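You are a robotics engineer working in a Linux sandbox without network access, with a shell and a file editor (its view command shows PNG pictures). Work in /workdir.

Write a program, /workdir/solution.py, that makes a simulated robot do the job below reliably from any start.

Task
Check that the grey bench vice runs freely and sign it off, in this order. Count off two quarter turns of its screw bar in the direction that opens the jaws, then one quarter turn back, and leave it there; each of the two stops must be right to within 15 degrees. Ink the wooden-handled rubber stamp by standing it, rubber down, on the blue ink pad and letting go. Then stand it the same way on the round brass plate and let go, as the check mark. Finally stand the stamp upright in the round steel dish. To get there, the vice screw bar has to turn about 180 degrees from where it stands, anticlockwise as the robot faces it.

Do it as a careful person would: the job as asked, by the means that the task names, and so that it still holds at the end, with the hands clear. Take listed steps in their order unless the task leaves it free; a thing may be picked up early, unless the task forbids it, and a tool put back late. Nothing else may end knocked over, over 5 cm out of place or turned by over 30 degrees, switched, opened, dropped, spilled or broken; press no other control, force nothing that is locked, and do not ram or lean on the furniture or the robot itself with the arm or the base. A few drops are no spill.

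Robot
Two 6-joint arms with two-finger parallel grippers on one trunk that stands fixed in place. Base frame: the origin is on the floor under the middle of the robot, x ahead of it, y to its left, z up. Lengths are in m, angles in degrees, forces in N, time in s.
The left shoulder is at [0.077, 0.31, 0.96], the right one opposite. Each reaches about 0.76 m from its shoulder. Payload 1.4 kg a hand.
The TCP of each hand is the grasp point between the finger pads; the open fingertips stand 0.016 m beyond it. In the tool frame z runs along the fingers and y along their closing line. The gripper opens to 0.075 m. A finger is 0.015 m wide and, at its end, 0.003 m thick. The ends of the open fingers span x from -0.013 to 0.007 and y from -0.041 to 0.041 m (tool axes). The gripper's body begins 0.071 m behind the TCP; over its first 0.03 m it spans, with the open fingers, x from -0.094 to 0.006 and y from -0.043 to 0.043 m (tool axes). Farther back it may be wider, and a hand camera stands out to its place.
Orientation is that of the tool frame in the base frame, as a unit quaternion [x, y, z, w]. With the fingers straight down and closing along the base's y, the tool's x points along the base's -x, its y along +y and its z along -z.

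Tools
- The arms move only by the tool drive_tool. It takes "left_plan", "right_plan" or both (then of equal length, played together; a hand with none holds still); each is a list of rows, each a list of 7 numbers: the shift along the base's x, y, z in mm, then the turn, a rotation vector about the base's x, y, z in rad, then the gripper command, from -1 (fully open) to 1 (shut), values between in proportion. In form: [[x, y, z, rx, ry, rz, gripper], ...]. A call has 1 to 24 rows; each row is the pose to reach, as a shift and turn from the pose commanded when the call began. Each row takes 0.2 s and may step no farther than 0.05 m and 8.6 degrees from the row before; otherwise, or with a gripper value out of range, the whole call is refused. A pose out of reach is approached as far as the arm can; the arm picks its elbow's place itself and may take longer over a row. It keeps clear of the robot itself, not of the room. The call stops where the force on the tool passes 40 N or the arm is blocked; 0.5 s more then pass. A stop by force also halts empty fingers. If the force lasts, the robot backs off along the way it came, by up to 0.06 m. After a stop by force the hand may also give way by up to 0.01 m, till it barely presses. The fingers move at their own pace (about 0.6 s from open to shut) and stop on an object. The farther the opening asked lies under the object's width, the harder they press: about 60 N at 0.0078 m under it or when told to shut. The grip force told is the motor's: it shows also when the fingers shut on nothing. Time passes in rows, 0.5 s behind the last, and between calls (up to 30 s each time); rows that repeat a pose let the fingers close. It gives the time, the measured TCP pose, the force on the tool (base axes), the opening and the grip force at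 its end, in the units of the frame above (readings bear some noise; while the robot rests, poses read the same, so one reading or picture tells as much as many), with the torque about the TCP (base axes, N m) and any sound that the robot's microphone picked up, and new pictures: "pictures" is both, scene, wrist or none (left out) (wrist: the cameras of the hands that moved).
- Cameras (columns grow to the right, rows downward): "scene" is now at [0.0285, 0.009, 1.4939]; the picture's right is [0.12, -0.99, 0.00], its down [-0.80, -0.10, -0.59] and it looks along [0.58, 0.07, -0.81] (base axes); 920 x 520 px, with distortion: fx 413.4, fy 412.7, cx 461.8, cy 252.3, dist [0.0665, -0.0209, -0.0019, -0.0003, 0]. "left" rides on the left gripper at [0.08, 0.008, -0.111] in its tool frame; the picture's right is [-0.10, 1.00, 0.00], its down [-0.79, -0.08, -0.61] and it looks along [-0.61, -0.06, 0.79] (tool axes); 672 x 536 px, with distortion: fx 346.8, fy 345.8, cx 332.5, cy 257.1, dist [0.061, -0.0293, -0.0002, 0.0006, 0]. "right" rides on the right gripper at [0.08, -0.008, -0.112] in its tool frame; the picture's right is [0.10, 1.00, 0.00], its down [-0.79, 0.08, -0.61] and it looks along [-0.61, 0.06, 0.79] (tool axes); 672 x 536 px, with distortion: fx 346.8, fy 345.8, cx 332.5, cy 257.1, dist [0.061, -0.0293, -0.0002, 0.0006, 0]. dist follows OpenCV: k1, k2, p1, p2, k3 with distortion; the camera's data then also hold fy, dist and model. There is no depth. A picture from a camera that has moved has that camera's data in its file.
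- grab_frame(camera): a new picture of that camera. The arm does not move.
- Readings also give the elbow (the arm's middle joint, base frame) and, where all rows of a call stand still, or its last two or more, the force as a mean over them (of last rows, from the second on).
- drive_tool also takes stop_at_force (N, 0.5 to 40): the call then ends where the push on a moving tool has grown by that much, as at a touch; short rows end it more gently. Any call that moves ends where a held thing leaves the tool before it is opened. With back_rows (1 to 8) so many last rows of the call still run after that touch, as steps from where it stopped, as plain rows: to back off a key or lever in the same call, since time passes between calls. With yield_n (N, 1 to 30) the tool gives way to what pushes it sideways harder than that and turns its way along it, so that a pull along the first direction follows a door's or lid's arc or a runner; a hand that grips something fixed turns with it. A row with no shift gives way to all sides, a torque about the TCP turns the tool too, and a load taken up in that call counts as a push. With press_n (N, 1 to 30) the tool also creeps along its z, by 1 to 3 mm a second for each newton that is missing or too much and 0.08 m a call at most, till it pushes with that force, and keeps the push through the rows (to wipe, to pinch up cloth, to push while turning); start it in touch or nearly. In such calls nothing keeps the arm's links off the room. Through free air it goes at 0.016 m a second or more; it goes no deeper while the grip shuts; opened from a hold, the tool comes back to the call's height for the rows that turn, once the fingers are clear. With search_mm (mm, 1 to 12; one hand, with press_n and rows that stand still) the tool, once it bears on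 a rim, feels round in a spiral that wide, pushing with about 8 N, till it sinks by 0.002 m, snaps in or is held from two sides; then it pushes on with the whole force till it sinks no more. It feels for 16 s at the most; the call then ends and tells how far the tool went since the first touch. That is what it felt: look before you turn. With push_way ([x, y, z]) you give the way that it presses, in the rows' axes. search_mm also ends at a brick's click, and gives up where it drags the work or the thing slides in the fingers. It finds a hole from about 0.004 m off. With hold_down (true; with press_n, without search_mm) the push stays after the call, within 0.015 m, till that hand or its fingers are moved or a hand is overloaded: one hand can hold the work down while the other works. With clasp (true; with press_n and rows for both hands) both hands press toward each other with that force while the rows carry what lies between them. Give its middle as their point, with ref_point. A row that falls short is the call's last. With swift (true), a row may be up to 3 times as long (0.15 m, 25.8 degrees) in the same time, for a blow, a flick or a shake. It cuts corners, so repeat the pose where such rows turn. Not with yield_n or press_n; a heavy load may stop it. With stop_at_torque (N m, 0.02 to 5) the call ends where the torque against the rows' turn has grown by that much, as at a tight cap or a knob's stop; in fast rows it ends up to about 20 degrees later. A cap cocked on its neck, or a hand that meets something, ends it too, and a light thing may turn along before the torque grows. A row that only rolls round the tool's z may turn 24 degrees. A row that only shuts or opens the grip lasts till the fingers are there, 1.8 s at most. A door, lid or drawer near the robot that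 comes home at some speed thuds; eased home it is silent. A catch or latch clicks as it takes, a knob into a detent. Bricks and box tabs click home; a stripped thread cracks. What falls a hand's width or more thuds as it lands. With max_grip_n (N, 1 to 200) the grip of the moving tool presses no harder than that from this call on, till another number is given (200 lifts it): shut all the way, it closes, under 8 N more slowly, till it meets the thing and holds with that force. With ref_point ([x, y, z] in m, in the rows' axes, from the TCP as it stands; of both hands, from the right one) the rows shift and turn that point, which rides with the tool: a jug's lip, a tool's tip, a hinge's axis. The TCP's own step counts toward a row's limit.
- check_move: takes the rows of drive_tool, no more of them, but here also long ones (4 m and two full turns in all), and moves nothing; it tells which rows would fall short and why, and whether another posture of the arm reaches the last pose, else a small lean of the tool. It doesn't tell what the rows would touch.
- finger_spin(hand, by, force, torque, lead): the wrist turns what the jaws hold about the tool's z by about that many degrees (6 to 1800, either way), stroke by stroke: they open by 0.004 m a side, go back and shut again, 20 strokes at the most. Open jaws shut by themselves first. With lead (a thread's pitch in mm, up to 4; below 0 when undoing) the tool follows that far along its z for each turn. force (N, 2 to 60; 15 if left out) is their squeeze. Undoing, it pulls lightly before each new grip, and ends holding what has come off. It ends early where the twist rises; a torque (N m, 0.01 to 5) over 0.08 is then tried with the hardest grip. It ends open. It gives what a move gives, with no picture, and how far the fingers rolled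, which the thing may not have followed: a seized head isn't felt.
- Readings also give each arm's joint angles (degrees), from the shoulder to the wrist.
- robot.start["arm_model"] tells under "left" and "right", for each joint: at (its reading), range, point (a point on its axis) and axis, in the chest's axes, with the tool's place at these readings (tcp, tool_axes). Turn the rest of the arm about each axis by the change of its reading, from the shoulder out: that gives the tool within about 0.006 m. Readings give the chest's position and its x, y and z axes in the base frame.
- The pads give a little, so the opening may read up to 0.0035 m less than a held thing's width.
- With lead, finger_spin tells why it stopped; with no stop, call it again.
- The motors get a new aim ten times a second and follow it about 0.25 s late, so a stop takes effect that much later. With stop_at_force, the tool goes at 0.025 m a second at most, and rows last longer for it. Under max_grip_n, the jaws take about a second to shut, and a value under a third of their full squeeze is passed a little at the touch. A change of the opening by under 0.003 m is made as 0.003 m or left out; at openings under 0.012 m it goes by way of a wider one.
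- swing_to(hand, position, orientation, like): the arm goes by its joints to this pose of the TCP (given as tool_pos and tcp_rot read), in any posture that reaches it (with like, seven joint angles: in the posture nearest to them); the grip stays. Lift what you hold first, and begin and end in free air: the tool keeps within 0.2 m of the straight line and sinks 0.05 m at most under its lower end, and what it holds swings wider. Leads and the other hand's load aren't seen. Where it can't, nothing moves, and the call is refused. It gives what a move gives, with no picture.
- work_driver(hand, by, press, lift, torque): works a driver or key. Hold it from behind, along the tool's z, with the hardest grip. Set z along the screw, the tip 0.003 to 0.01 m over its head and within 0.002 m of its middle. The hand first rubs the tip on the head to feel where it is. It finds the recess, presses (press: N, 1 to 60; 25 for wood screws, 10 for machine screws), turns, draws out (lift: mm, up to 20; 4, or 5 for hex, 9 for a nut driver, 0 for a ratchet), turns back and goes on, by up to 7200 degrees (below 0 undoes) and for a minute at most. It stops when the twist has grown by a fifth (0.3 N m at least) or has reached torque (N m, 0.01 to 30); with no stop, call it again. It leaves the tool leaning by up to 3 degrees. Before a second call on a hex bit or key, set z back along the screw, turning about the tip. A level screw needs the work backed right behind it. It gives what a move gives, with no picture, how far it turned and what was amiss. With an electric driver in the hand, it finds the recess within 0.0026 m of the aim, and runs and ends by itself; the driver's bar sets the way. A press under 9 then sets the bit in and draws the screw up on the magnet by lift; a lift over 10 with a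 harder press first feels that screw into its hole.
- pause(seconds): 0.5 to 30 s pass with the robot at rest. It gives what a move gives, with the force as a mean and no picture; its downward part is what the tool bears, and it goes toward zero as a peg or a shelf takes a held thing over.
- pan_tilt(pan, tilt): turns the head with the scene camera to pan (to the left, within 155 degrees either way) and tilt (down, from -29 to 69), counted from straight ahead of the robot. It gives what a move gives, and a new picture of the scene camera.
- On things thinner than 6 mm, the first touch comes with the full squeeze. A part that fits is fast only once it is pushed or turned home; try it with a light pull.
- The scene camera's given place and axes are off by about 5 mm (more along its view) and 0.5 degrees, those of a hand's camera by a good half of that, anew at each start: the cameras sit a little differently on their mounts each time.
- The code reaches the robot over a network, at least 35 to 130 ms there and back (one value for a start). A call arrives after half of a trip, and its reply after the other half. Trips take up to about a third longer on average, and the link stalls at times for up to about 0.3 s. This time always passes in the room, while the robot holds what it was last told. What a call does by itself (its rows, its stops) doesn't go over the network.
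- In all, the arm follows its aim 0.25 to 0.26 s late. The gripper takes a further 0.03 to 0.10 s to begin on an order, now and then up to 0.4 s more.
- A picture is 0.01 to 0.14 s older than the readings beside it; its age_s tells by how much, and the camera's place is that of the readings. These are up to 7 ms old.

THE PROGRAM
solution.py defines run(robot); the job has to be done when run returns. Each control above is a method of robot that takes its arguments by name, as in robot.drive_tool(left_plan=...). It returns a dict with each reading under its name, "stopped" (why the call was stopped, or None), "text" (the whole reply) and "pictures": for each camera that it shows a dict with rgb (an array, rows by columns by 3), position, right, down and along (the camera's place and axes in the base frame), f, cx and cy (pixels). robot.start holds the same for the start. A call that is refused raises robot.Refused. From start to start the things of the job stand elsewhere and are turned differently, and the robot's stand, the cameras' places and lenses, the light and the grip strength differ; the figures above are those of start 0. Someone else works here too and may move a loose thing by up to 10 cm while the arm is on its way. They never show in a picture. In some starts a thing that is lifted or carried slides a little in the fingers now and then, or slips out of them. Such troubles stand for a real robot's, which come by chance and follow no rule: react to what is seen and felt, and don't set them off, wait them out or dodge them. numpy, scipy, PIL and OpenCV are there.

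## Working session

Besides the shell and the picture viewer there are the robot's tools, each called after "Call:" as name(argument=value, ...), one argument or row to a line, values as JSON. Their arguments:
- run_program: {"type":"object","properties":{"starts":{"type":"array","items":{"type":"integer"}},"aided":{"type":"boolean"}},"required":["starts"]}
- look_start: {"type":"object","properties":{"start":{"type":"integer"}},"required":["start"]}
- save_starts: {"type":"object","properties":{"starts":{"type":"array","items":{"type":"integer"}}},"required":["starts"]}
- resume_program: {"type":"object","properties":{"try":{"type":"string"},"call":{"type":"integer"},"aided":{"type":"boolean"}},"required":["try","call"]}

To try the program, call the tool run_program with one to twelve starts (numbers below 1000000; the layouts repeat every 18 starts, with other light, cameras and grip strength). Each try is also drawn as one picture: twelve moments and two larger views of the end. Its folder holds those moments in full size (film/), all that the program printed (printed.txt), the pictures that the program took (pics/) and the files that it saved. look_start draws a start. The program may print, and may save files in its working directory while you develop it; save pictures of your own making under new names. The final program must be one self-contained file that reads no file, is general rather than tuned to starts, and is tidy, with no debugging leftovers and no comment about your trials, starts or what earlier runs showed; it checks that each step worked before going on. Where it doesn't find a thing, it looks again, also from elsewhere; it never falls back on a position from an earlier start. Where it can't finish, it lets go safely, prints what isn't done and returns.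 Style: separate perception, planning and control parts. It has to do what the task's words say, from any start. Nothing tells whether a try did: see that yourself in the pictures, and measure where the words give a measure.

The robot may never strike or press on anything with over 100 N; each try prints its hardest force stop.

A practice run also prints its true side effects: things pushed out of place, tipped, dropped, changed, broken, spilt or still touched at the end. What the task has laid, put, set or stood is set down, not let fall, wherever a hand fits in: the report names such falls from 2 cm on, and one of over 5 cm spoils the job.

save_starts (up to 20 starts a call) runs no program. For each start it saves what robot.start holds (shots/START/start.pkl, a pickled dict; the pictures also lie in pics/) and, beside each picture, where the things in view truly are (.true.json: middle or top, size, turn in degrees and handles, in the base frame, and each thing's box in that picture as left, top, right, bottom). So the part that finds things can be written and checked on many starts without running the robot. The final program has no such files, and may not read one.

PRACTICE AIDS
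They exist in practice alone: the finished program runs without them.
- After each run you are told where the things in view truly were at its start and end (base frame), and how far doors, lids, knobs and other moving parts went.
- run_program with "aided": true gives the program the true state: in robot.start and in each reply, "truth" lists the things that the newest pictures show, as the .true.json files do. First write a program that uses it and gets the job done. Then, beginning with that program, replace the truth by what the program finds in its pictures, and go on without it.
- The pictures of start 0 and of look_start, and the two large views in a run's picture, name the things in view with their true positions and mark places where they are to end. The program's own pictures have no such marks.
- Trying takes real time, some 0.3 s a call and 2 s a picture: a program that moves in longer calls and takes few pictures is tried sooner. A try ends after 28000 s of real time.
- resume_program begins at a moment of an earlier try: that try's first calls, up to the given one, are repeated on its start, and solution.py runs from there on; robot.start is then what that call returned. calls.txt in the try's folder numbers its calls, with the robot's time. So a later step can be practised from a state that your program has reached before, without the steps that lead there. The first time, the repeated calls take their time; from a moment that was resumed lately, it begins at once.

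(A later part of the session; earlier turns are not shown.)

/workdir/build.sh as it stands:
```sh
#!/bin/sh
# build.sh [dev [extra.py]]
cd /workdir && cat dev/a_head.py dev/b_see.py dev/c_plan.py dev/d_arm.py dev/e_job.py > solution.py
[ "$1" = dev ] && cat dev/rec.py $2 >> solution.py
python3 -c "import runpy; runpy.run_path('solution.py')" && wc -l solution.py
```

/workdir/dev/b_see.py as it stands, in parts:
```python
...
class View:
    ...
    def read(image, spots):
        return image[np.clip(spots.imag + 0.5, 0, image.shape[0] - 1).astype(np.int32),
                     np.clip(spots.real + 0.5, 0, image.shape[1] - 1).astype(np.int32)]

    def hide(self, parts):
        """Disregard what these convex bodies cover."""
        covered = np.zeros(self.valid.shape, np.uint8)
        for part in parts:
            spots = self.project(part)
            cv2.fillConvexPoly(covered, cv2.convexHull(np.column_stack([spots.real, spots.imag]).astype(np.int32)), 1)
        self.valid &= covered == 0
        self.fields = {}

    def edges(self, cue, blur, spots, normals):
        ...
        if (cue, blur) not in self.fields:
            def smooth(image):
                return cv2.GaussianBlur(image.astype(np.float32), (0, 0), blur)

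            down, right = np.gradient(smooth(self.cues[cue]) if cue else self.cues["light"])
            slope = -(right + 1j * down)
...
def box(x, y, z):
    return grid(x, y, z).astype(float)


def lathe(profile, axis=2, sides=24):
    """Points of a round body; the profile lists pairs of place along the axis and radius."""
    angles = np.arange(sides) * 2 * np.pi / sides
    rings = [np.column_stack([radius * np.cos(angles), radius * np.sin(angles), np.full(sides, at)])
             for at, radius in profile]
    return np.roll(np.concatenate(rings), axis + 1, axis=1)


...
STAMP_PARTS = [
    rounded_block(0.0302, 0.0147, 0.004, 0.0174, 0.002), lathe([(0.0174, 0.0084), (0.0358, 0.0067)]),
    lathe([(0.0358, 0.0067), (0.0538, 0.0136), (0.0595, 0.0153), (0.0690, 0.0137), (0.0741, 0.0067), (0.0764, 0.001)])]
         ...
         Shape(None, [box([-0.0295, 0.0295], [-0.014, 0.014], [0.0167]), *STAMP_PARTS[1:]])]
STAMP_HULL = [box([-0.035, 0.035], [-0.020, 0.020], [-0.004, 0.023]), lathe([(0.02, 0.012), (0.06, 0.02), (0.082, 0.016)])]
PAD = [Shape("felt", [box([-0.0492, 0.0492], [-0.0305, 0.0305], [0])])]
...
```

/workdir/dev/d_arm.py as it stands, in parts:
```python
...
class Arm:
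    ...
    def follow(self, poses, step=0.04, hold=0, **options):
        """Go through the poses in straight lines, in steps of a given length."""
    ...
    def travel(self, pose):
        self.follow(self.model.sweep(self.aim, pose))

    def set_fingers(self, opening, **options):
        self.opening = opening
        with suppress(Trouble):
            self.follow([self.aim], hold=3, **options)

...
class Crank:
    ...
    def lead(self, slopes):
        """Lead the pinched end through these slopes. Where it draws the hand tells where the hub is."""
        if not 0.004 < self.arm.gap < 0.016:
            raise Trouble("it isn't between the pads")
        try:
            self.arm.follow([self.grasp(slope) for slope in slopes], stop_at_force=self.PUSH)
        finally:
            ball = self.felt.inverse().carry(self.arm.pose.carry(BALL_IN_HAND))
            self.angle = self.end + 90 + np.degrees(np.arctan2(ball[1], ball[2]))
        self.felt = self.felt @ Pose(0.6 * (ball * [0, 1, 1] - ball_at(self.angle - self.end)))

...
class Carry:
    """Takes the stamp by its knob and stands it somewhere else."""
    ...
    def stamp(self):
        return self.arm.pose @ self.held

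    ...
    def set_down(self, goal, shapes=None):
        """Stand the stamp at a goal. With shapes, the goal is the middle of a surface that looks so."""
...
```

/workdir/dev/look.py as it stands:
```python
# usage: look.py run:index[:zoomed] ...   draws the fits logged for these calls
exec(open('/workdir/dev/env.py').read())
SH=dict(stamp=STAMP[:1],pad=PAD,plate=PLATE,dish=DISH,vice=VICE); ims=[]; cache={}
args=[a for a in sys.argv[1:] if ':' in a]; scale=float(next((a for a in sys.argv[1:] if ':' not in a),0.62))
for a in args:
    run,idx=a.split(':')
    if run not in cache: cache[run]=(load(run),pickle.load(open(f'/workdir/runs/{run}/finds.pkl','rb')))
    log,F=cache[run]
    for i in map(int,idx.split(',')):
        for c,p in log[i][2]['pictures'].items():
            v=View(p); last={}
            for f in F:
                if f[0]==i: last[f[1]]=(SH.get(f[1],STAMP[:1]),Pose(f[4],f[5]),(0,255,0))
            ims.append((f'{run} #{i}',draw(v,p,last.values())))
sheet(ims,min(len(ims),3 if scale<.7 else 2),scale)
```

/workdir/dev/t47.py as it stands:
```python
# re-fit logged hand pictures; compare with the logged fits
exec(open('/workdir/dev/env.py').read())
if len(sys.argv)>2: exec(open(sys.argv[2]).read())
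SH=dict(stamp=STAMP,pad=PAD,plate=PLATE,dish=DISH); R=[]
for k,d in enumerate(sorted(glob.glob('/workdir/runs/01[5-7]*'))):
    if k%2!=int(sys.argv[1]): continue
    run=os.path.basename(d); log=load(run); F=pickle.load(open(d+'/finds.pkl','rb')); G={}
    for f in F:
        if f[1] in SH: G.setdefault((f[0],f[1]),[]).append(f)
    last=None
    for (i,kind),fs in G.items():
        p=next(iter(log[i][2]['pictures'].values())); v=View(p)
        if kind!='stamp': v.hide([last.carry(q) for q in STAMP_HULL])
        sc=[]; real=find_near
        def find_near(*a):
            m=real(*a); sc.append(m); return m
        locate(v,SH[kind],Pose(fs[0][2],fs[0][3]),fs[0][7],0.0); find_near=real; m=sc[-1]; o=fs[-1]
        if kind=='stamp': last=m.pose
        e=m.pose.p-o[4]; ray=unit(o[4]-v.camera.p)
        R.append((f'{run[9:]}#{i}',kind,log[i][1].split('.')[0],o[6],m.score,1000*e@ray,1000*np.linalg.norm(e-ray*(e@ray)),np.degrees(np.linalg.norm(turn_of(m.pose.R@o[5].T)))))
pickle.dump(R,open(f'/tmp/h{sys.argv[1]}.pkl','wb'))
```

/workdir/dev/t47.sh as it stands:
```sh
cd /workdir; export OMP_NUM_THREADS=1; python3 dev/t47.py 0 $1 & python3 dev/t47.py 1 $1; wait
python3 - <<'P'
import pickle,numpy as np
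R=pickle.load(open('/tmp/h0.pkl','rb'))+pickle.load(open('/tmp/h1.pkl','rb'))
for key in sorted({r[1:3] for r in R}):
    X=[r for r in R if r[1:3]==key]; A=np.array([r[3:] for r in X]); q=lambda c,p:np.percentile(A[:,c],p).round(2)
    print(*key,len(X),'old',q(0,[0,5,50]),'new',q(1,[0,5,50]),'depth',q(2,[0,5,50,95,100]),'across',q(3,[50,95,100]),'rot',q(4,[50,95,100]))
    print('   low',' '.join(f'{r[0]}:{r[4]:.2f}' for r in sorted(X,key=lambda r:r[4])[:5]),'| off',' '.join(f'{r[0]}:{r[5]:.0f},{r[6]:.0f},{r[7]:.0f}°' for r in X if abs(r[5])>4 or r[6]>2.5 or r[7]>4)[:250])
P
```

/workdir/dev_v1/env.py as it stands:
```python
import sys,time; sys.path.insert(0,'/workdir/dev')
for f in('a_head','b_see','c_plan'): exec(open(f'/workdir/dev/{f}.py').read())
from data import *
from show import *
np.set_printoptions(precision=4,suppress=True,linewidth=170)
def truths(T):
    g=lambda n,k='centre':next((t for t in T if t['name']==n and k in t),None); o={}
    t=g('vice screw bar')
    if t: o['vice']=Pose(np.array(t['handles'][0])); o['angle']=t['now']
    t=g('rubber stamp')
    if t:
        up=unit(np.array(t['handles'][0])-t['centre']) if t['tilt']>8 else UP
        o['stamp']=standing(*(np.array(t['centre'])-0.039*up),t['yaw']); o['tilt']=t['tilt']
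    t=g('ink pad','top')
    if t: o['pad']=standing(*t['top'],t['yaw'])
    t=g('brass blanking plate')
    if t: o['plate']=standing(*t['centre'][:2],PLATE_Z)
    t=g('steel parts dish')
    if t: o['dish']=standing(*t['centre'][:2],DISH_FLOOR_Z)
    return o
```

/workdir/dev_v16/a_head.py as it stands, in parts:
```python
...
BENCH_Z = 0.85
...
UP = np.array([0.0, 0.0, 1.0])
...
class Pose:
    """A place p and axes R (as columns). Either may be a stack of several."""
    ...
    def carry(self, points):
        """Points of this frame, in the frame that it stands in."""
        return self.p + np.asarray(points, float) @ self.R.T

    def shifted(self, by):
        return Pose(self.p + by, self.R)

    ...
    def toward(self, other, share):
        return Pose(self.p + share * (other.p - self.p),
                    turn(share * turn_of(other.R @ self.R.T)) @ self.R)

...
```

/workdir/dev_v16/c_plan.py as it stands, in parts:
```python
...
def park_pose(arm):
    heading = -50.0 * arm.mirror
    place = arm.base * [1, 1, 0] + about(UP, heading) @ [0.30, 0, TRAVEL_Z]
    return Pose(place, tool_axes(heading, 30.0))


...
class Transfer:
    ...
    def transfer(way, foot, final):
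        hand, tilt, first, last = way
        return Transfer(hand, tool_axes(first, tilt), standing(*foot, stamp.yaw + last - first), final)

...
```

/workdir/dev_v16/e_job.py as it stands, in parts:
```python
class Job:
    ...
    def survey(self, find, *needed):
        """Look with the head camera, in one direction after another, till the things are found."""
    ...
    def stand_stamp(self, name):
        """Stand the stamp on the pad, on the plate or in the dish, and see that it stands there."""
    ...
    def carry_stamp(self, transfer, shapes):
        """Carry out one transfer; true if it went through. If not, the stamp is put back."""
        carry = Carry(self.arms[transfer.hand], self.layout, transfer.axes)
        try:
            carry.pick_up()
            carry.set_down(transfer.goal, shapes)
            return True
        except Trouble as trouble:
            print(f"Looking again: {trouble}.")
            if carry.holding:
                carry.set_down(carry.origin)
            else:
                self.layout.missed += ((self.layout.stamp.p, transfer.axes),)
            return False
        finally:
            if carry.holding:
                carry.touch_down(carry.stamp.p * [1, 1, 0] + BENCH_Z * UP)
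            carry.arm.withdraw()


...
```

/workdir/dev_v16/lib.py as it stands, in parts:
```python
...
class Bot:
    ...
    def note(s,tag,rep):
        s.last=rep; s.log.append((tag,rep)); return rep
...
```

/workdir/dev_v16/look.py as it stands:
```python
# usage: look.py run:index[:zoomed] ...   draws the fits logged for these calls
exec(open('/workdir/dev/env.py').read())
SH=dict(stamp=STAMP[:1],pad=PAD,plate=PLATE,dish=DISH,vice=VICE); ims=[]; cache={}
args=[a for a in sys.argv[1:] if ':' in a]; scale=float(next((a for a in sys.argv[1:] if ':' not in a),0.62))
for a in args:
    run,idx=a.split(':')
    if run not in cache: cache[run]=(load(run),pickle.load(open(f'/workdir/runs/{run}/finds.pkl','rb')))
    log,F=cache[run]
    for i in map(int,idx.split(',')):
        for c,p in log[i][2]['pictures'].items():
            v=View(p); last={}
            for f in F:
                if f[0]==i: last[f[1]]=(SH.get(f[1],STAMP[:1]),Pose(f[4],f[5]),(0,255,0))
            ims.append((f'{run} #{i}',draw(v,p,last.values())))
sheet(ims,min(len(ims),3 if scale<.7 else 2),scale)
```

View /workdir/pics/sheet.png

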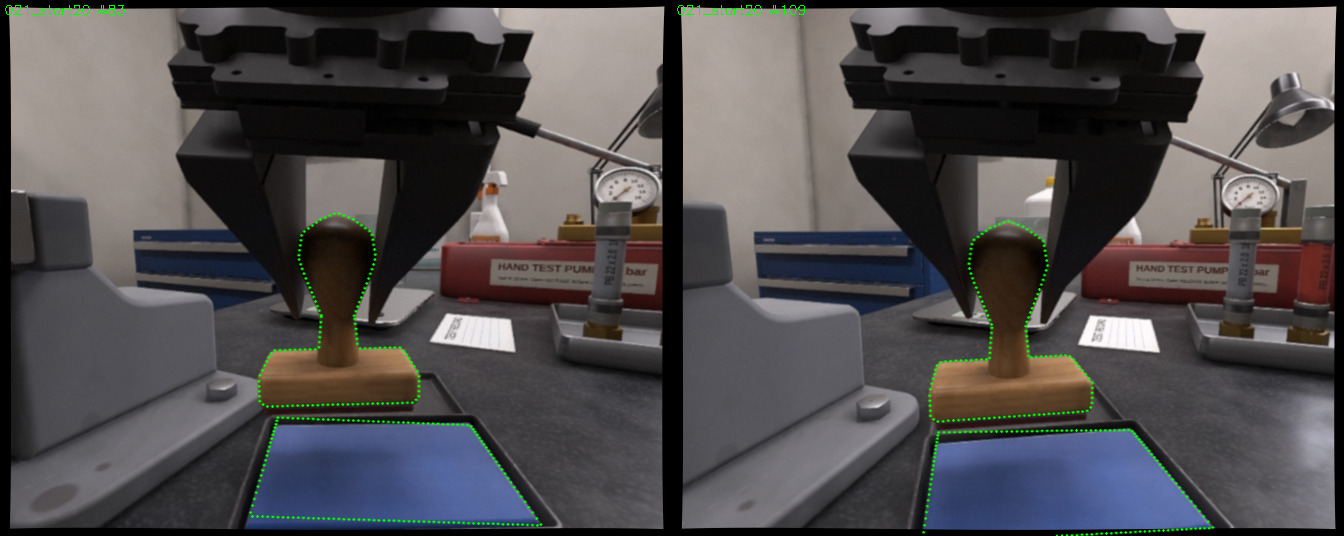

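```bash
cd /workdir && mkdir -p dev_v21 && cp dev/[a-e]_*.py dev_v21/ && python3 - <<'P'
import re
s=open('dev/b_see.py').read()
s=s.replace('''        self.valid &= covered == 0
''','''        self.valid &= cv2.dilate(covered, np.ones((7, 7), np.uint8)) == 0
''')
s=s.replace('''            def smooth(image):
                return cv2.GaussianBlur(image.astype(np.float32), (0, 0), blur)

''','''            share = cv2.GaussianBlur(self.valid.astype(np.float32), (0, 0), blur) + 1e-6

            def smooth(image):
                return cv2.GaussianBlur((image * self.valid).astype(np.float32), (0, 0), blur) / share

''')
s=s.replace('''STAMP_HULL = [box([-0.035, 0.035], [-0.020, 0.020], [-0.004, 0.023]), lathe([(0.02, 0.012), (0.06, 0.02), (0.082, 0.016)])]''',
'''STAMP_HULL = [box([-0.0305, 0.0305], [-0.015, 0.015], [0, 0.0174]), *STAMP_PARTS[1:]]''')
open('dev/b_see.py','w').write(s)
P
sed -i "s#glob.glob('/workdir/runs/01\[5-7\]\*')#glob.glob('/workdir/runs/01[5-7]*')+glob.glob('/workdir/runs/021*')#" dev/t47.py; grep -n glob dev/t47.py; time sh dev/t47.sh
```

```text
5:for k,d in enumerate(sorted(glob.glob('/workdir/runs/01[5-7]*')+glob.glob('/workdir/runs/021*'))):
dish set_down 86 old [0.69 0.73 0.81] new [0.7  0.73 0.8 ] depth [-2.92 -0.28 -0.03  0.17  1.49] across [0.06 0.56 2.25] rot [0.16 0.85 1.99]
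   low 10#94:0.70 203#125:0.72 311#126:0.72 16#96:0.72 300#139:0.73 | off 
pad set_down 87 old [0.42 0.71 0.84] new [0.54 0.77 0.86] depth [-3.85 -1.48  0.05  1.2   6.03] across [0.2  1.63 3.89] rot [0.36 2.23 2.94]
   low 20#83:0.54 111#51:0.56 203#74:0.68 108#47:0.69 308#69:0.77 | off 110#83:-3,3,2° 203#71:6,4,2° 20#109:-1,3,3°
plate set_down 86 old [0.52 0.8  0.86] new [0.73 0.8  0.86] depth [-0.76 -0.51 -0.21  0.11  0.55] across [0.11 0.57 0.61] rot [0.21 0.69 1.86]
   low 131#111:0.73 302#89:0.74 302#93:0.75 311#102:0.79 109#86:0.80 | off 
stamp pick_up 299 old [0.37 0.52 0.62] new [0.37 0.52 0.62] depth [-3.18 -1.42 -0.32  0.01  1.39] across [0.08 0.41 0.99] rot [0.25 1.02 2.59]
   low 102#75:0.37 102#101:0.41 102#67:0.41 102#83:0.41 102#92:0.42 | off 
stamp set_down 287 old [0.41 0.49 0.59] new [0.41 0.49 0.59] depth [-1.72 -0.46 -0.08  0.05  0.26] across [0.06 0.22 0.98] rot [0.18 0.52 1.45]
   low 11#115:0.41 15#99:0.46 6#106:0.46 311#102:0.47 311#126:0.47 | off 
real	5m30.720s
user	10m42.280s
sys	0m3.770s
```

```bash
cd /workdir && python3 dev/look.py 015_start111:51 015_start108:47 016_start203:71,74 015_start110:83 015_start102:75 2>&1 | tail -3; ls runs | grep -E '^01[56]' | tr '\n' ' '
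```

```text
015_start100 015_start101 015_start102 015_start103 015_start104 015_start105 015_start106 015_start107 015_start108 015_start109 015_start110 015_start111 016_start120 016_start122 016_start128 016_start131 016_start202 016_start203 016_start204 016_start205 
```

View /workdir/pics/sheet.png

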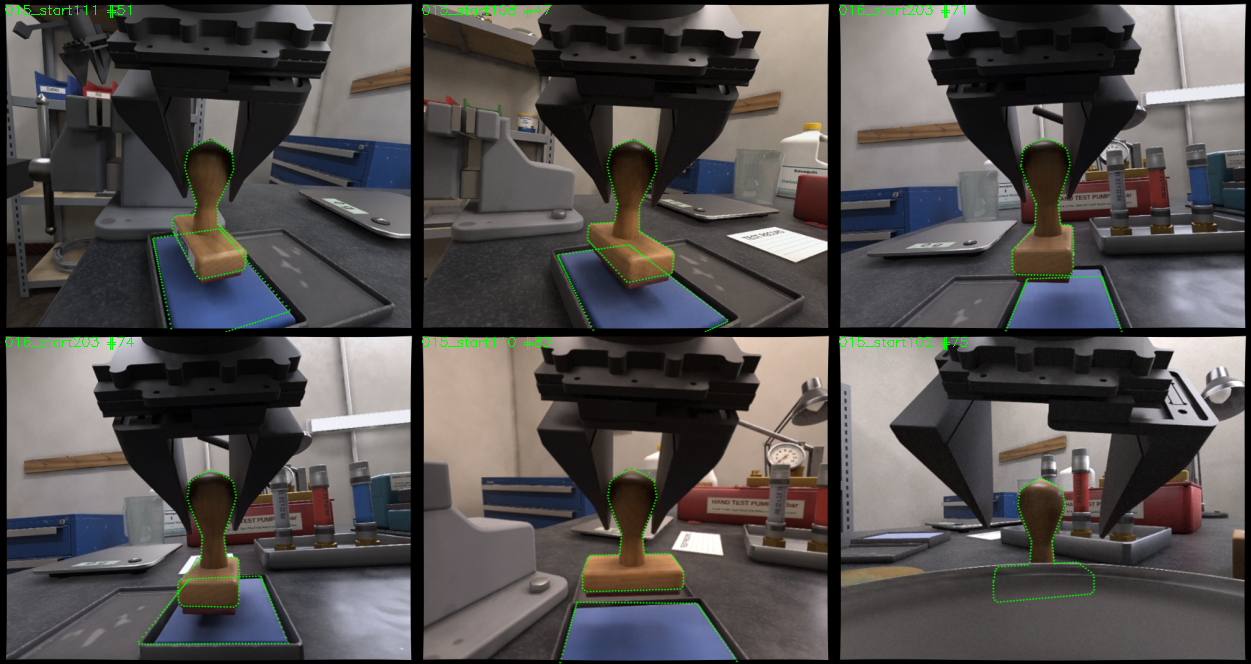

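```bash
cd /workdir && python3 - <<'P'
s=open('dev/e_job.py').read()
s=s.replace('''            if carry.holding:
                carry.set_down(carry.origin)
            else:
                self.layout.missed += ((self.layout.stamp.p, transfer.axes),)
            return False
''','''            self.layout.missed += ((self.layout.stamp.p, transfer.axes),)
            if carry.holding:
                carry.set_down(carry.origin)
            return False
''')
open('dev/e_job.py','w').write(s)
s=open('dev/d_arm.py').read()
s=s.replace("0.004 < self.arm.gap < 0.016","0.005 < self.arm.gap < 0.016")
open('dev/d_arm.py','w').write(s)
P
cat > dev/x_drop.py <<'P'

# harness: no vice work; the fingers open once per step, at a random moment of the carry
def real_run(robot):
    job = Job(robot); rng = np.random.default_rng(int(robot.start['pictures']['scene']['rgb'].sum()))
    for arm in job.arms.values():
        arm.follow([arm.aim.shifted(0.10 * UP)]); arm.travel(park_pose(arm.model))
    job.survey(survey_vice, 'vice')
    state = {'left': 0}
    real = Carry.bring
    def bring(c, foot, within, **how):
        state['left'] -= 1
        if state['left'] == 0:
            goal = Pose(foot - c.axes @ c.held.p, c.axes); share = rng.uniform(0.2, 0.9)
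            c.arm.follow([c.arm.aim.toward(goal, share)], 0.02)
            note(f'  DROP at foot height {1000 * (c.stamp.p[2] - c.bias[2] - BENCH_Z):.0f} lean {c.stamp.lean:.0f}')
            c.arm.set_fingers(0.05); c.arm.set_fingers(0.0) if False else None
            c.arm.opening = 0.05
        return real(c, foot, within, **how)
    Carry.bring = bring
    for name in ('pad', 'plate', 'dish'):
        state['left'] = int(rng.integers(1, 3))
        try: job.stand_stamp(name)
        except Trouble as t: print('STOPPED', name, t); return
    print('done')
P
./build.sh dev dev/x_drop.py
```

```text
1217 solution.py
```

Call:
run_program(
  starts=[0,1,3,4,5,6,7,8],
  aided=true,
)

```text
start 0: the program ran to its end; ended at 218 s after 125 calls; force stops 0; side effects: none; picture: runs/024_start0/film.png
truly, at the start (base frame, m): vice screw bar middle [0.375, 0.26, 0.896], turned to 0.0 degrees (shut 0.0, open 200.0); rubber stamp middle [0.65, -0.152, 0.889], turned 17.0 degrees; ink pad top [0.553, 0.05, 0.864], turned -89.0 degrees; brass blanking plate middle [0.532, -0.162, 0.854], turned -84.0 degrees; steel parts dish middle [0.573, -0.347, 0.871], turned 150.0 degrees; vice jaw middle [0.45, 0.26, 0.92], slid to 0.0 (shut 0.0, open 0.08); pipe stub middle [0.765, -0.29, 0.913], turned -90.0 degrees; pipe stub middle [0.765, -0.33, 0.913], turned -105.0 degrees; pipe stand middle [0.765, -0.35, 0.867], turned -90.0 degrees; pipe stub middle [0.765, -0.37, 0.913], turned -120.0 degrees; pipe stub middle [0.765, -0.41, 0.913], turned -135.0 degrees; ink pad middle [0.589, 0.051, 0.858], turned -89.0 degrees; stop end middle [0.763, -0.503, 0.873], turned -90.0 degrees; blue test piece middle [0.8, -0.16, 0.921], turned -50.0 degrees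; stop end middle [0.766, -0.541, 0.873], turned -50.0 degrees
truly, at the end (base frame, m): vice screw bar middle [0.375, 0.26, 0.896], turned to 0.0 degrees (shut 0.0, open 200.0); rubber stamp middle [0.575, -0.348, 0.903], turned 101.0 degrees; ink pad top [0.553, 0.05, 0.864], turned -89.0 degrees; brass blanking plate middle [0.532, -0.162, 0.854], turned -84.0 degrees; steel parts dish middle [0.573, -0.347, 0.871], turned 150.0 degrees; vice jaw middle [0.45, 0.26, 0.92], slid to 0.0 (shut 0.0, open 0.08)
truly, parts that move: vice screw bar turns from 0 (shut) to 200 (open) degrees: 0 at the start, 0 to 0 on the way, 0 at the end; vice jaw slides from 0 (shut) to 80 (open) mm: 0 at the start, 0 to 0 on the way, 0 at the end; kitchen scale tare button slides from 0 (shut) to 2 (open) mm: -0 at the start, -0 to -0 on the way, -0 at the end; crimper power switch turns from 0 (shut) to 60 (open) degrees: 0 at the start, 0 to 0 on the way, 0 at the end
Looking again: the stamp slipped out of the fingers.
Looking again: the stamp slipped out of the fingers.
Looking again: the stamp slipped out of the fingers.
done

start 1: the program ran to its end; ended at 187 s after 107 calls; force stops 0; side effects: stamp tipped; picture: runs/024_start1/film.png
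truly, at the start (base frame, m): vice screw bar middle [0.325, 0.16, 0.896], turned to 0.0 degrees (shut 0.0, open 200.0); rubber stamp middle [0.621, -0.193, 0.889], turned 84.0 degrees; ink pad top [0.547, 0.006, 0.864], turned 110.0 degrees; brass blanking plate middle [0.48, -0.168, 0.854], turned -161.0 degrees; steel parts dish middle [0.471, -0.353, 0.871], turned 65.0 degrees; vice jaw middle [0.4, 0.16, 0.92], slid to 0.0 (shut 0.0, open 0.08); ink pad middle [0.513, -0.007, 0.858], turned 110.0 degrees; kitchen scale tare button middle [0.704, 0.075, 0.869], slid to -0.0 (shut 0.0, open 0.002); pipe stub middle [0.715, -0.39, 0.913], turned -90.0 degrees; kitchen scale middle [0.79, 0.13, 0.859], turned -90.0 degrees; pipe stub middle [0.715, -0.43, 0.913], turned -105.0 degrees; pipe stand middle [0.715, -0.45, 0.867], turned -90.0 degrees; pipe stub middle [0.715, -0.47, 0.913], turned -120.0 degrees; blue test piece middle [0.75, -0.26, 0.921], turned -50.0 degrees
truly, at the end (base frame, m): vice screw bar middle [0.325, 0.16, 0.896], turned to 0.0 degrees (shut 0.0, open 200.0); rubber stamp middle [0.493, -0.373, 0.886], turned -82.0 degrees; ink pad top [0.547, 0.006, 0.864], turned 110.0 degrees; brass blanking plate middle [0.48, -0.168, 0.854], turned -161.0 degrees; steel parts dish middle [0.471, -0.353, 0.871], turned 65.0 degrees; vice jaw middle [0.4, 0.16, 0.92], slid to 0.0 (shut 0.0, open 0.08)
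truly, parts that move: vice screw bar turns from 0 (shut) to 200 (open) degrees: 0 at the start, 0 to 0 on the way, 0 at the end; vice jaw slides from 0 (shut) to 80 (open) mm: 0 at the start, 0 to 0 on the way, 0 at the end; kitchen scale tare button slides from 0 (shut) to 2 (open) mm: -0 at the start, -0 to -0 on the way, -0 at the end
Looking again: the stamp slipped out of the fingers.
Looking again: the stamp slipped out of the fingers.
Looking again: the stamp slipped out of the fingers.
STOPPED dish the stamp can't be found

start 3: the program ran to its end; ended at 129 s after 70 calls; force stops 0; side effects: stamp tipped; rubber stamp was let fall 4 cm into its place; picture: runs/024_start3/film.png
truly, at the start (base frame, m): vice screw bar middle [0.325, 0.16, 0.896], turned to 0.0 degrees (shut 0.0, open 200.0); rubber stamp middle [0.608, -0.16, 0.889], turned -152.0 degrees; ink pad top [0.485, 0.011, 0.864], turned -81.0 degrees; brass blanking plate middle [0.486, -0.157, 0.854], turned -117.0 degrees; steel parts dish middle [0.489, -0.361, 0.871], turned 110.0 degrees; vice jaw middle [0.4, 0.16, 0.92], slid to 0.0 (shut 0.0, open 0.08); ink pad middle [0.521, 0.017, 0.858], turned -81.0 degrees; kitchen scale tare button middle [0.704, 0.075, 0.869], slid to -0.0 (shut 0.0, open 0.002); pipe stub middle [0.715, -0.39, 0.913], turned -90.0 degrees; kitchen scale middle [0.79, 0.13, 0.859], turned -90.0 degrees; pipe stub middle [0.715, -0.43, 0.913], turned -105.0 degrees; pipe stand middle [0.715, -0.45, 0.867], turned -90.0 degrees; pipe stub middle [0.715, -0.47, 0.913], turned -120.0 degrees; blue test piece middle [0.75, -0.26, 0.921], turned -50.0 degrees
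truly, at the end (base frame, m): vice screw bar middle [0.325, 0.16, 0.896], turned to 0.0 degrees (shut 0.0, open 200.0); rubber stamp middle [0.416, -0.103, 0.866], turned -28.0 degrees; ink pad top [0.485, 0.011, 0.864], turned -81.0 degrees; brass blanking plate middle [0.486, -0.157, 0.855], turned -117.0 degrees; steel parts dish middle [0.489, -0.361, 0.871], turned 110.0 degrees; vice jaw middle [0.4, 0.16, 0.92], slid to 0.0 (shut 0.0, open 0.08)
truly, parts that move: vice screw bar turns from 0 (shut) to 200 (open) degrees: 0 at the start, 0 to 0 on the way, 0 at the end; vice jaw slides from 0 (shut) to 80 (open) mm: 0 at the start, 0 to 0 on the way, 0 at the end; kitchen scale tare button slides from 0 (shut) to 2 (open) mm: -0 at the start, -0 to -0 on the way, -0 at the end
Looking again: the stamp slipped out of the fingers.
Looking again: the stamp slipped out of the fingers.
STOPPED plate the stamp can't be found

start 4: the program ran to its end; ended at 187 s after 108 calls; force stops 0; side effects: stamp tipped; stamp was dropped, not set down; rubber stamp was let fall 7 cm into its place; picture: runs/024_start4/film.png
truly, at the start (base frame, m): vice screw bar middle [0.375, 0.21, 0.896], turned to 0.0 degrees (shut 0.0, open 200.0); rubber stamp middle [0.656, -0.2, 0.889], turned -32.0 degrees; ink pad top [0.536, -0.006, 0.864], turned -47.0 degrees; brass blanking plate middle [0.532, -0.138, 0.854], turned -91.0 degrees; steel parts dish middle [0.612, -0.404, 0.871], turned -167.0 degrees; vice jaw middle [0.45, 0.21, 0.92], slid to 0.0 (shut 0.0, open 0.08); ink pad middle [0.563, 0.019, 0.858], turned -47.0 degrees; pipe stub middle [0.765, -0.34, 0.913], turned -90.0 degrees; pipe stub middle [0.765, -0.38, 0.913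], turned -105.0 degrees; pipe stand middle [0.765, -0.4, 0.867], turned -90.0 degrees; pipe stub middle [0.765, -0.42, 0.913], turned -120.0 degrees; pipe stub middle [0.765, -0.46, 0.913], turned -135.0 degrees; blue test piece middle [0.8, -0.21, 0.921], turned -50.0 degrees; steel tray middle [0.8, -0.15, 0.862], turned -92.0 degrees; red test piece middle [0.8, -0.15, 0.921], turned -70.0 degrees; stop end middle [0.763, -0.553, 0.873], turned -90.0 degrees
truly, at the end (base frame, m): vice screw bar middle [0.375, 0.21, 0.896], turned to 0.0 degrees (shut 0.0, open 200.0); rubber stamp middle [0.605, -0.433, 0.88], turned 42.0 degrees; ink pad top [0.536, -0.005, 0.864], turned -47.0 degrees; brass blanking plate middle [0.532, -0.138, 0.854], turned -91.0 degrees; steel parts dish middle [0.612, -0.404, 0.871], turned -167.0 degrees; vice jaw middle [0.45, 0.21, 0.92], slid to 0.0 (shut 0.0, open 0.08)
truly, parts that move: vice screw bar turns from 0 (shut) to 200 (open) degrees: 0 at the start, 0 to 0 on the way, 0 at the end; vice jaw slides from 0 (shut) to 80 (open) mm: 0 at the start, 0 to 0 on the way, 0 at the end; kitchen scale tare button slides from 0 (shut) to 2 (open) mm: -0 at the start, -0 to -0 on the way, -0 at the end; crimper power switch turns from 0 (shut) to 60 (open) degrees: 0 at the start, 0 to 0 on the way, 0 at the end
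Looking again: the stamp slipped out of the fingers.
Looking again: the stamp slipped out of the fingers.
Looking again: the stamp slipped out of the fingers.
STOPPED dish the stamp can't be found

start 5: the program ran to its end; ended at 248 s after 132 calls; force stops 0; side effects: stamp tipped; flange was pushed out of place; stamp was dropped, not set down; rubber stamp was let fall 7 cm into its place; picture: runs/024_start5/film.png
truly, at the start (base frame, m): vice screw bar middle [0.425, 0.31, 0.896], turned to 0.0 degrees (shut 0.0, open 200.0); rubber stamp middle [0.699, -0.118, 0.889], turned 160.0 degrees; ink pad top [0.662, 0.1, 0.864], turned -2.0 degrees; brass blanking plate middle [0.575, -0.025, 0.854], turned 81.0 degrees; steel parts dish middle [0.544, -0.272, 0.871], turned -90.0 degrees; vice jaw middle [0.5, 0.31, 0.92], slid to 0.0 (shut 0.0, open 0.08); pipe stand middle [0.815, -0.3, 0.867], turned -90.0 degrees; pipe stub middle [0.815, -0.32, 0.913], turned -120.0 degrees; pipe stub middle [0.815, -0.28, 0.913], turned -105.0 degrees; pipe stub middle [0.815, -0.36, 0.913], turned -135.0 degrees; pipe stub middle [0.815, -0.24, 0.913], turned -90.0 degrees; stop end middle [0.813, -0.453, 0.873], turned -90.0 degrees
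truly, at the end (base frame, m): vice screw bar middle [0.425, 0.31, 0.896], turned to 0.0 degrees (shut 0.0, open 200.0); rubber stamp middle [0.524, -0.272, 0.88], turned 168.0 degrees; ink pad top [0.661, 0.102, 0.864], turned -4.0 degrees; brass blanking plate middle [0.519, 0.022, 0.854], turned 108.0 degrees; steel parts dish middle [0.544, -0.272, 0.871], turned -90.0 degrees; vice jaw middle [0.5, 0.31, 0.92], slid to 0.0 (shut 0.0, open 0.08)
truly, parts that move: vice screw bar turns from 0 (shut) to 200 (open) degrees: 0 at the start, 0 to 0 on the way, 0 at the end; vice jaw slides from 0 (shut) to 80 (open) mm: 0 at the start, 0 to 0 on the way, 0 at the end; kitchen scale tare button slides from 0 (shut) to 2 (open) mm: -0 at the start, -0 to -0 on the way, -0 at the end
Looking again: the stamp slipped out of the fingers.
Looking again: the stamp slipped out of the fingers.
Looking again: the stamp slipped out of the fingers.
STOPPED dish the stamp can't be found

start 6: the program ran to its end; ended at 55 s after 27 calls; force stops 0; side effects: stamp tipped; rubber stamp was let fall 4 cm into its place; picture: runs/024_start6/film.png
truly, at the start (base frame, m): vice screw bar middle [0.375, 0.21, 0.896], turned to 0.0 degrees (shut 0.0, open 200.0); rubber stamp middle [0.671, -0.166, 0.889], turned 61.0 degrees; ink pad top [0.521, 0.02, 0.864], turned -89.0 degrees; brass blanking plate middle [0.556, -0.125, 0.854], turned 0.0 degrees; steel parts dish middle [0.624, -0.394, 0.871], turned -151.0 degrees; vice jaw middle [0.45, 0.21, 0.92], slid to 0.0 (shut 0.0, open 0.08); ink pad middle [0.557, 0.021, 0.858], turned -89.0 degrees; pipe stub middle [0.765, -0.34, 0.913], turned -90.0 degrees; pipe stub middle [0.765, -0.38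, 0.913], turned -105.0 degrees; pipe stand middle [0.765, -0.4, 0.867], turned -90.0 degrees; pipe stub middle [0.765, -0.42, 0.913], turned -120.0 degrees; pipe stub middle [0.765, -0.46, 0.913], turned -135.0 degrees; blue test piece middle [0.8, -0.21, 0.921], turned -50.0 degrees; steel tray middle [0.8, -0.15, 0.862], turned -92.0 degrees; red test piece middle [0.8, -0.15, 0.921], turned -70.0 degrees; stop end middle [0.763, -0.553, 0.873], turned -90.0 degrees
truly, at the end (base frame, m): vice screw bar middle [0.375, 0.21, 0.896], turned to 0.0 degrees (shut 0.0, open 200.0); rubber stamp middle [0.694, -0.08, 0.866], turned 126.0 degrees; ink pad top [0.521, 0.02, 0.864], turned -89.0 degrees; brass blanking plate middle [0.556, -0.125, 0.854], turned 0.0 degrees; steel parts dish middle [0.624, -0.394, 0.871], turned -151.0 degrees; vice jaw middle [0.45, 0.21, 0.92], slid to 0.0 (shut 0.0, open 0.08)
truly, parts that move: vice screw bar turns from 0 (shut) to 200 (open) degrees: 0 at the start, 0 to 0 on the way, 0 at the end; vice jaw slides from 0 (shut) to 80 (open) mm: 0 at the start, 0 to 0 on the way, 0 at the end; kitchen scale tare button slides from 0 (shut) to 2 (open) mm: -0 at the start, -0 to -0 on the way, -0 at the end
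Looking again: the stamp slipped out of the fingers.
STOPPED pad the stamp can't be found

start 7: the program ran to its end; ended at 136 s after 72 calls; force stops 0; side effects: stamp tipped; stamp on the floor; stamp was dropped, not set down; picture: runs/024_start7/film.png
truly, at the start (base frame, m): vice screw bar middle [0.325, 0.21, 0.896], turned to 0.0 degrees (shut 0.0, open 200.0); rubber stamp middle [0.619, -0.079, 0.889], turned 149.0 degrees; ink pad top [0.431, 0.001, 0.864], turned -94.0 degrees; brass blanking plate middle [0.5, -0.141, 0.854], turned -16.0 degrees; steel parts dish middle [0.528, -0.32, 0.871], turned 39.0 degrees; vice jaw middle [0.4, 0.21, 0.92], slid to 0.0 (shut 0.0, open 0.08); ink pad middle [0.467, -0.002, 0.858], turned -94.0 degrees; pipe stub middle [0.715, -0.34, 0.913], turned -90.0 degrees; pipe stub middle [0.715, -0.38, 0.913], turned -105.0 degrees; pipe stand middle [0.715, -0.4, 0.867], turned -90.0 degrees; pipe stub middle [0.715, -0.42, 0.913], turned -120.0 degrees; pipe stub middle [0.715, -0.46, 0.913], turned -135.0 degrees; blue test piece middle [0.75, -0.21, 0.921], turned -50.0 degrees; steel tray middle [0.75, -0.15, 0.862], turned -92.0 degrees; red test piece middle [0.75, -0.15, 0.921], turned -70.0 degrees; stop end middle [0.713, -0.553, 0.873], turned -90.0 degrees
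truly, at the end (base frame, m): vice screw bar middle [0.325, 0.21, 0.896], turned to 0.0 degrees (shut 0.0, open 200.0); rubber stamp middle [0.657, -0.07, 0.016], turned -84.0 degrees; ink pad top [0.431, 0.001, 0.864], turned -94.0 degrees; brass blanking plate middle [0.5, -0.141, 0.854], turned -16.0 degrees; steel parts dish middle [0.528, -0.32, 0.871], turned 39.0 degrees; vice jaw middle [0.4, 0.21, 0.92], slid to 0.0 (shut 0.0, open 0.08)
truly, parts that move: vice screw bar turns from 0 (shut) to 200 (open) degrees: 0 at the start, 0 to 0 on the way, 0 at the end; vice jaw slides from 0 (shut) to 80 (open) mm: 0 at the start, 0 to 0 on the way, 0 at the end; kitchen scale tare button slides from 0 (shut) to 2 (open) mm: -0 at the start, -0 to -0 on the way, -0 at the end; outlet valve turns from 0 (shut) to 90 (open) degrees: 0 at the start, 0 to 0 on the way, 0 at the end
Looking again: the stamp slipped out of the fingers.
Looking again: the stamp slipped out of the fingers.
STOPPED plate the stamp can't be found

start 8: the program ran to its end; ended at 126 s after 69 calls; force stops 0; side effects: none; picture: runs/024_start8/film.png
truly, at the start (base frame, m): vice screw bar middle [0.325, 0.16, 0.896], turned to 0.0 degrees (shut 0.0, open 200.0); rubber stamp middle [0.599, -0.179, 0.889], turned -156.0 degrees; ink pad top [0.44, -0.026, 0.864], turned -92.0 degrees; brass blanking plate middle [0.447, -0.179, 0.854], turned 101.0 degrees; steel parts dish middle [0.581, -0.423, 0.871], turned -3.0 degrees; vice jaw middle [0.4, 0.16, 0.92], slid to 0.0 (shut 0.0, open 0.08); ink pad middle [0.476, -0.027, 0.858], turned -92.0 degrees; pipe stub middle [0.715, -0.39, 0.913], turned -90.0 degrees; pipe stub middle [0.715, -0.43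, 0.913], turned -105.0 degrees; pipe stand middle [0.715, -0.45, 0.867], turned -90.0 degrees; blue test piece middle [0.75, -0.26, 0.921], turned -50.0 degrees; pipe stub middle [0.715, -0.47, 0.913], turned -120.0 degrees; steel tray middle [0.75, -0.2, 0.862], turned -92.0 degrees; red test piece middle [0.75, -0.2, 0.921], turned -70.0 degrees; kitchen scale tare button middle [0.704, 0.075, 0.869], slid to -0.0 (shut 0.0, open 0.002); pipe stub middle [0.715, -0.51, 0.913], turned -135.0 degrees
truly, at the end (base frame, m): vice screw bar middle [0.325, 0.16, 0.896], turned to 0.0 degrees (shut 0.0, open 200.0); rubber stamp middle [0.434, -0.109, 0.897], turned -102.0 degrees; ink pad top [0.44, -0.026, 0.864], turned -92.0 degrees; brass blanking plate middle [0.447, -0.179, 0.854], turned 101.0 degrees; steel parts dish middle [0.581, -0.423, 0.871], turned -3.0 degrees; vice jaw middle [0.4, 0.16, 0.92], slid to 0.0 (shut 0.0, open 0.08)
truly, parts that move: vice screw bar turns from 0 (shut) to 200 (open) degrees: 0 at the start, 0 to 0 on the way, 0 at the end; vice jaw slides from 0 (shut) to 80 (open) mm: 0 at the start, 0 to 0 on the way, 0 at the end; kitchen scale tare button slides from 0 (shut) to 2 (open) mm: -0 at the start, -0 to -0 on the way, -0 at the end
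Looking again: the stamp slipped out of the fingers.
Looking again: the stamp slipped out of the fingers.
STOPPED plate the stamp can't be found
```

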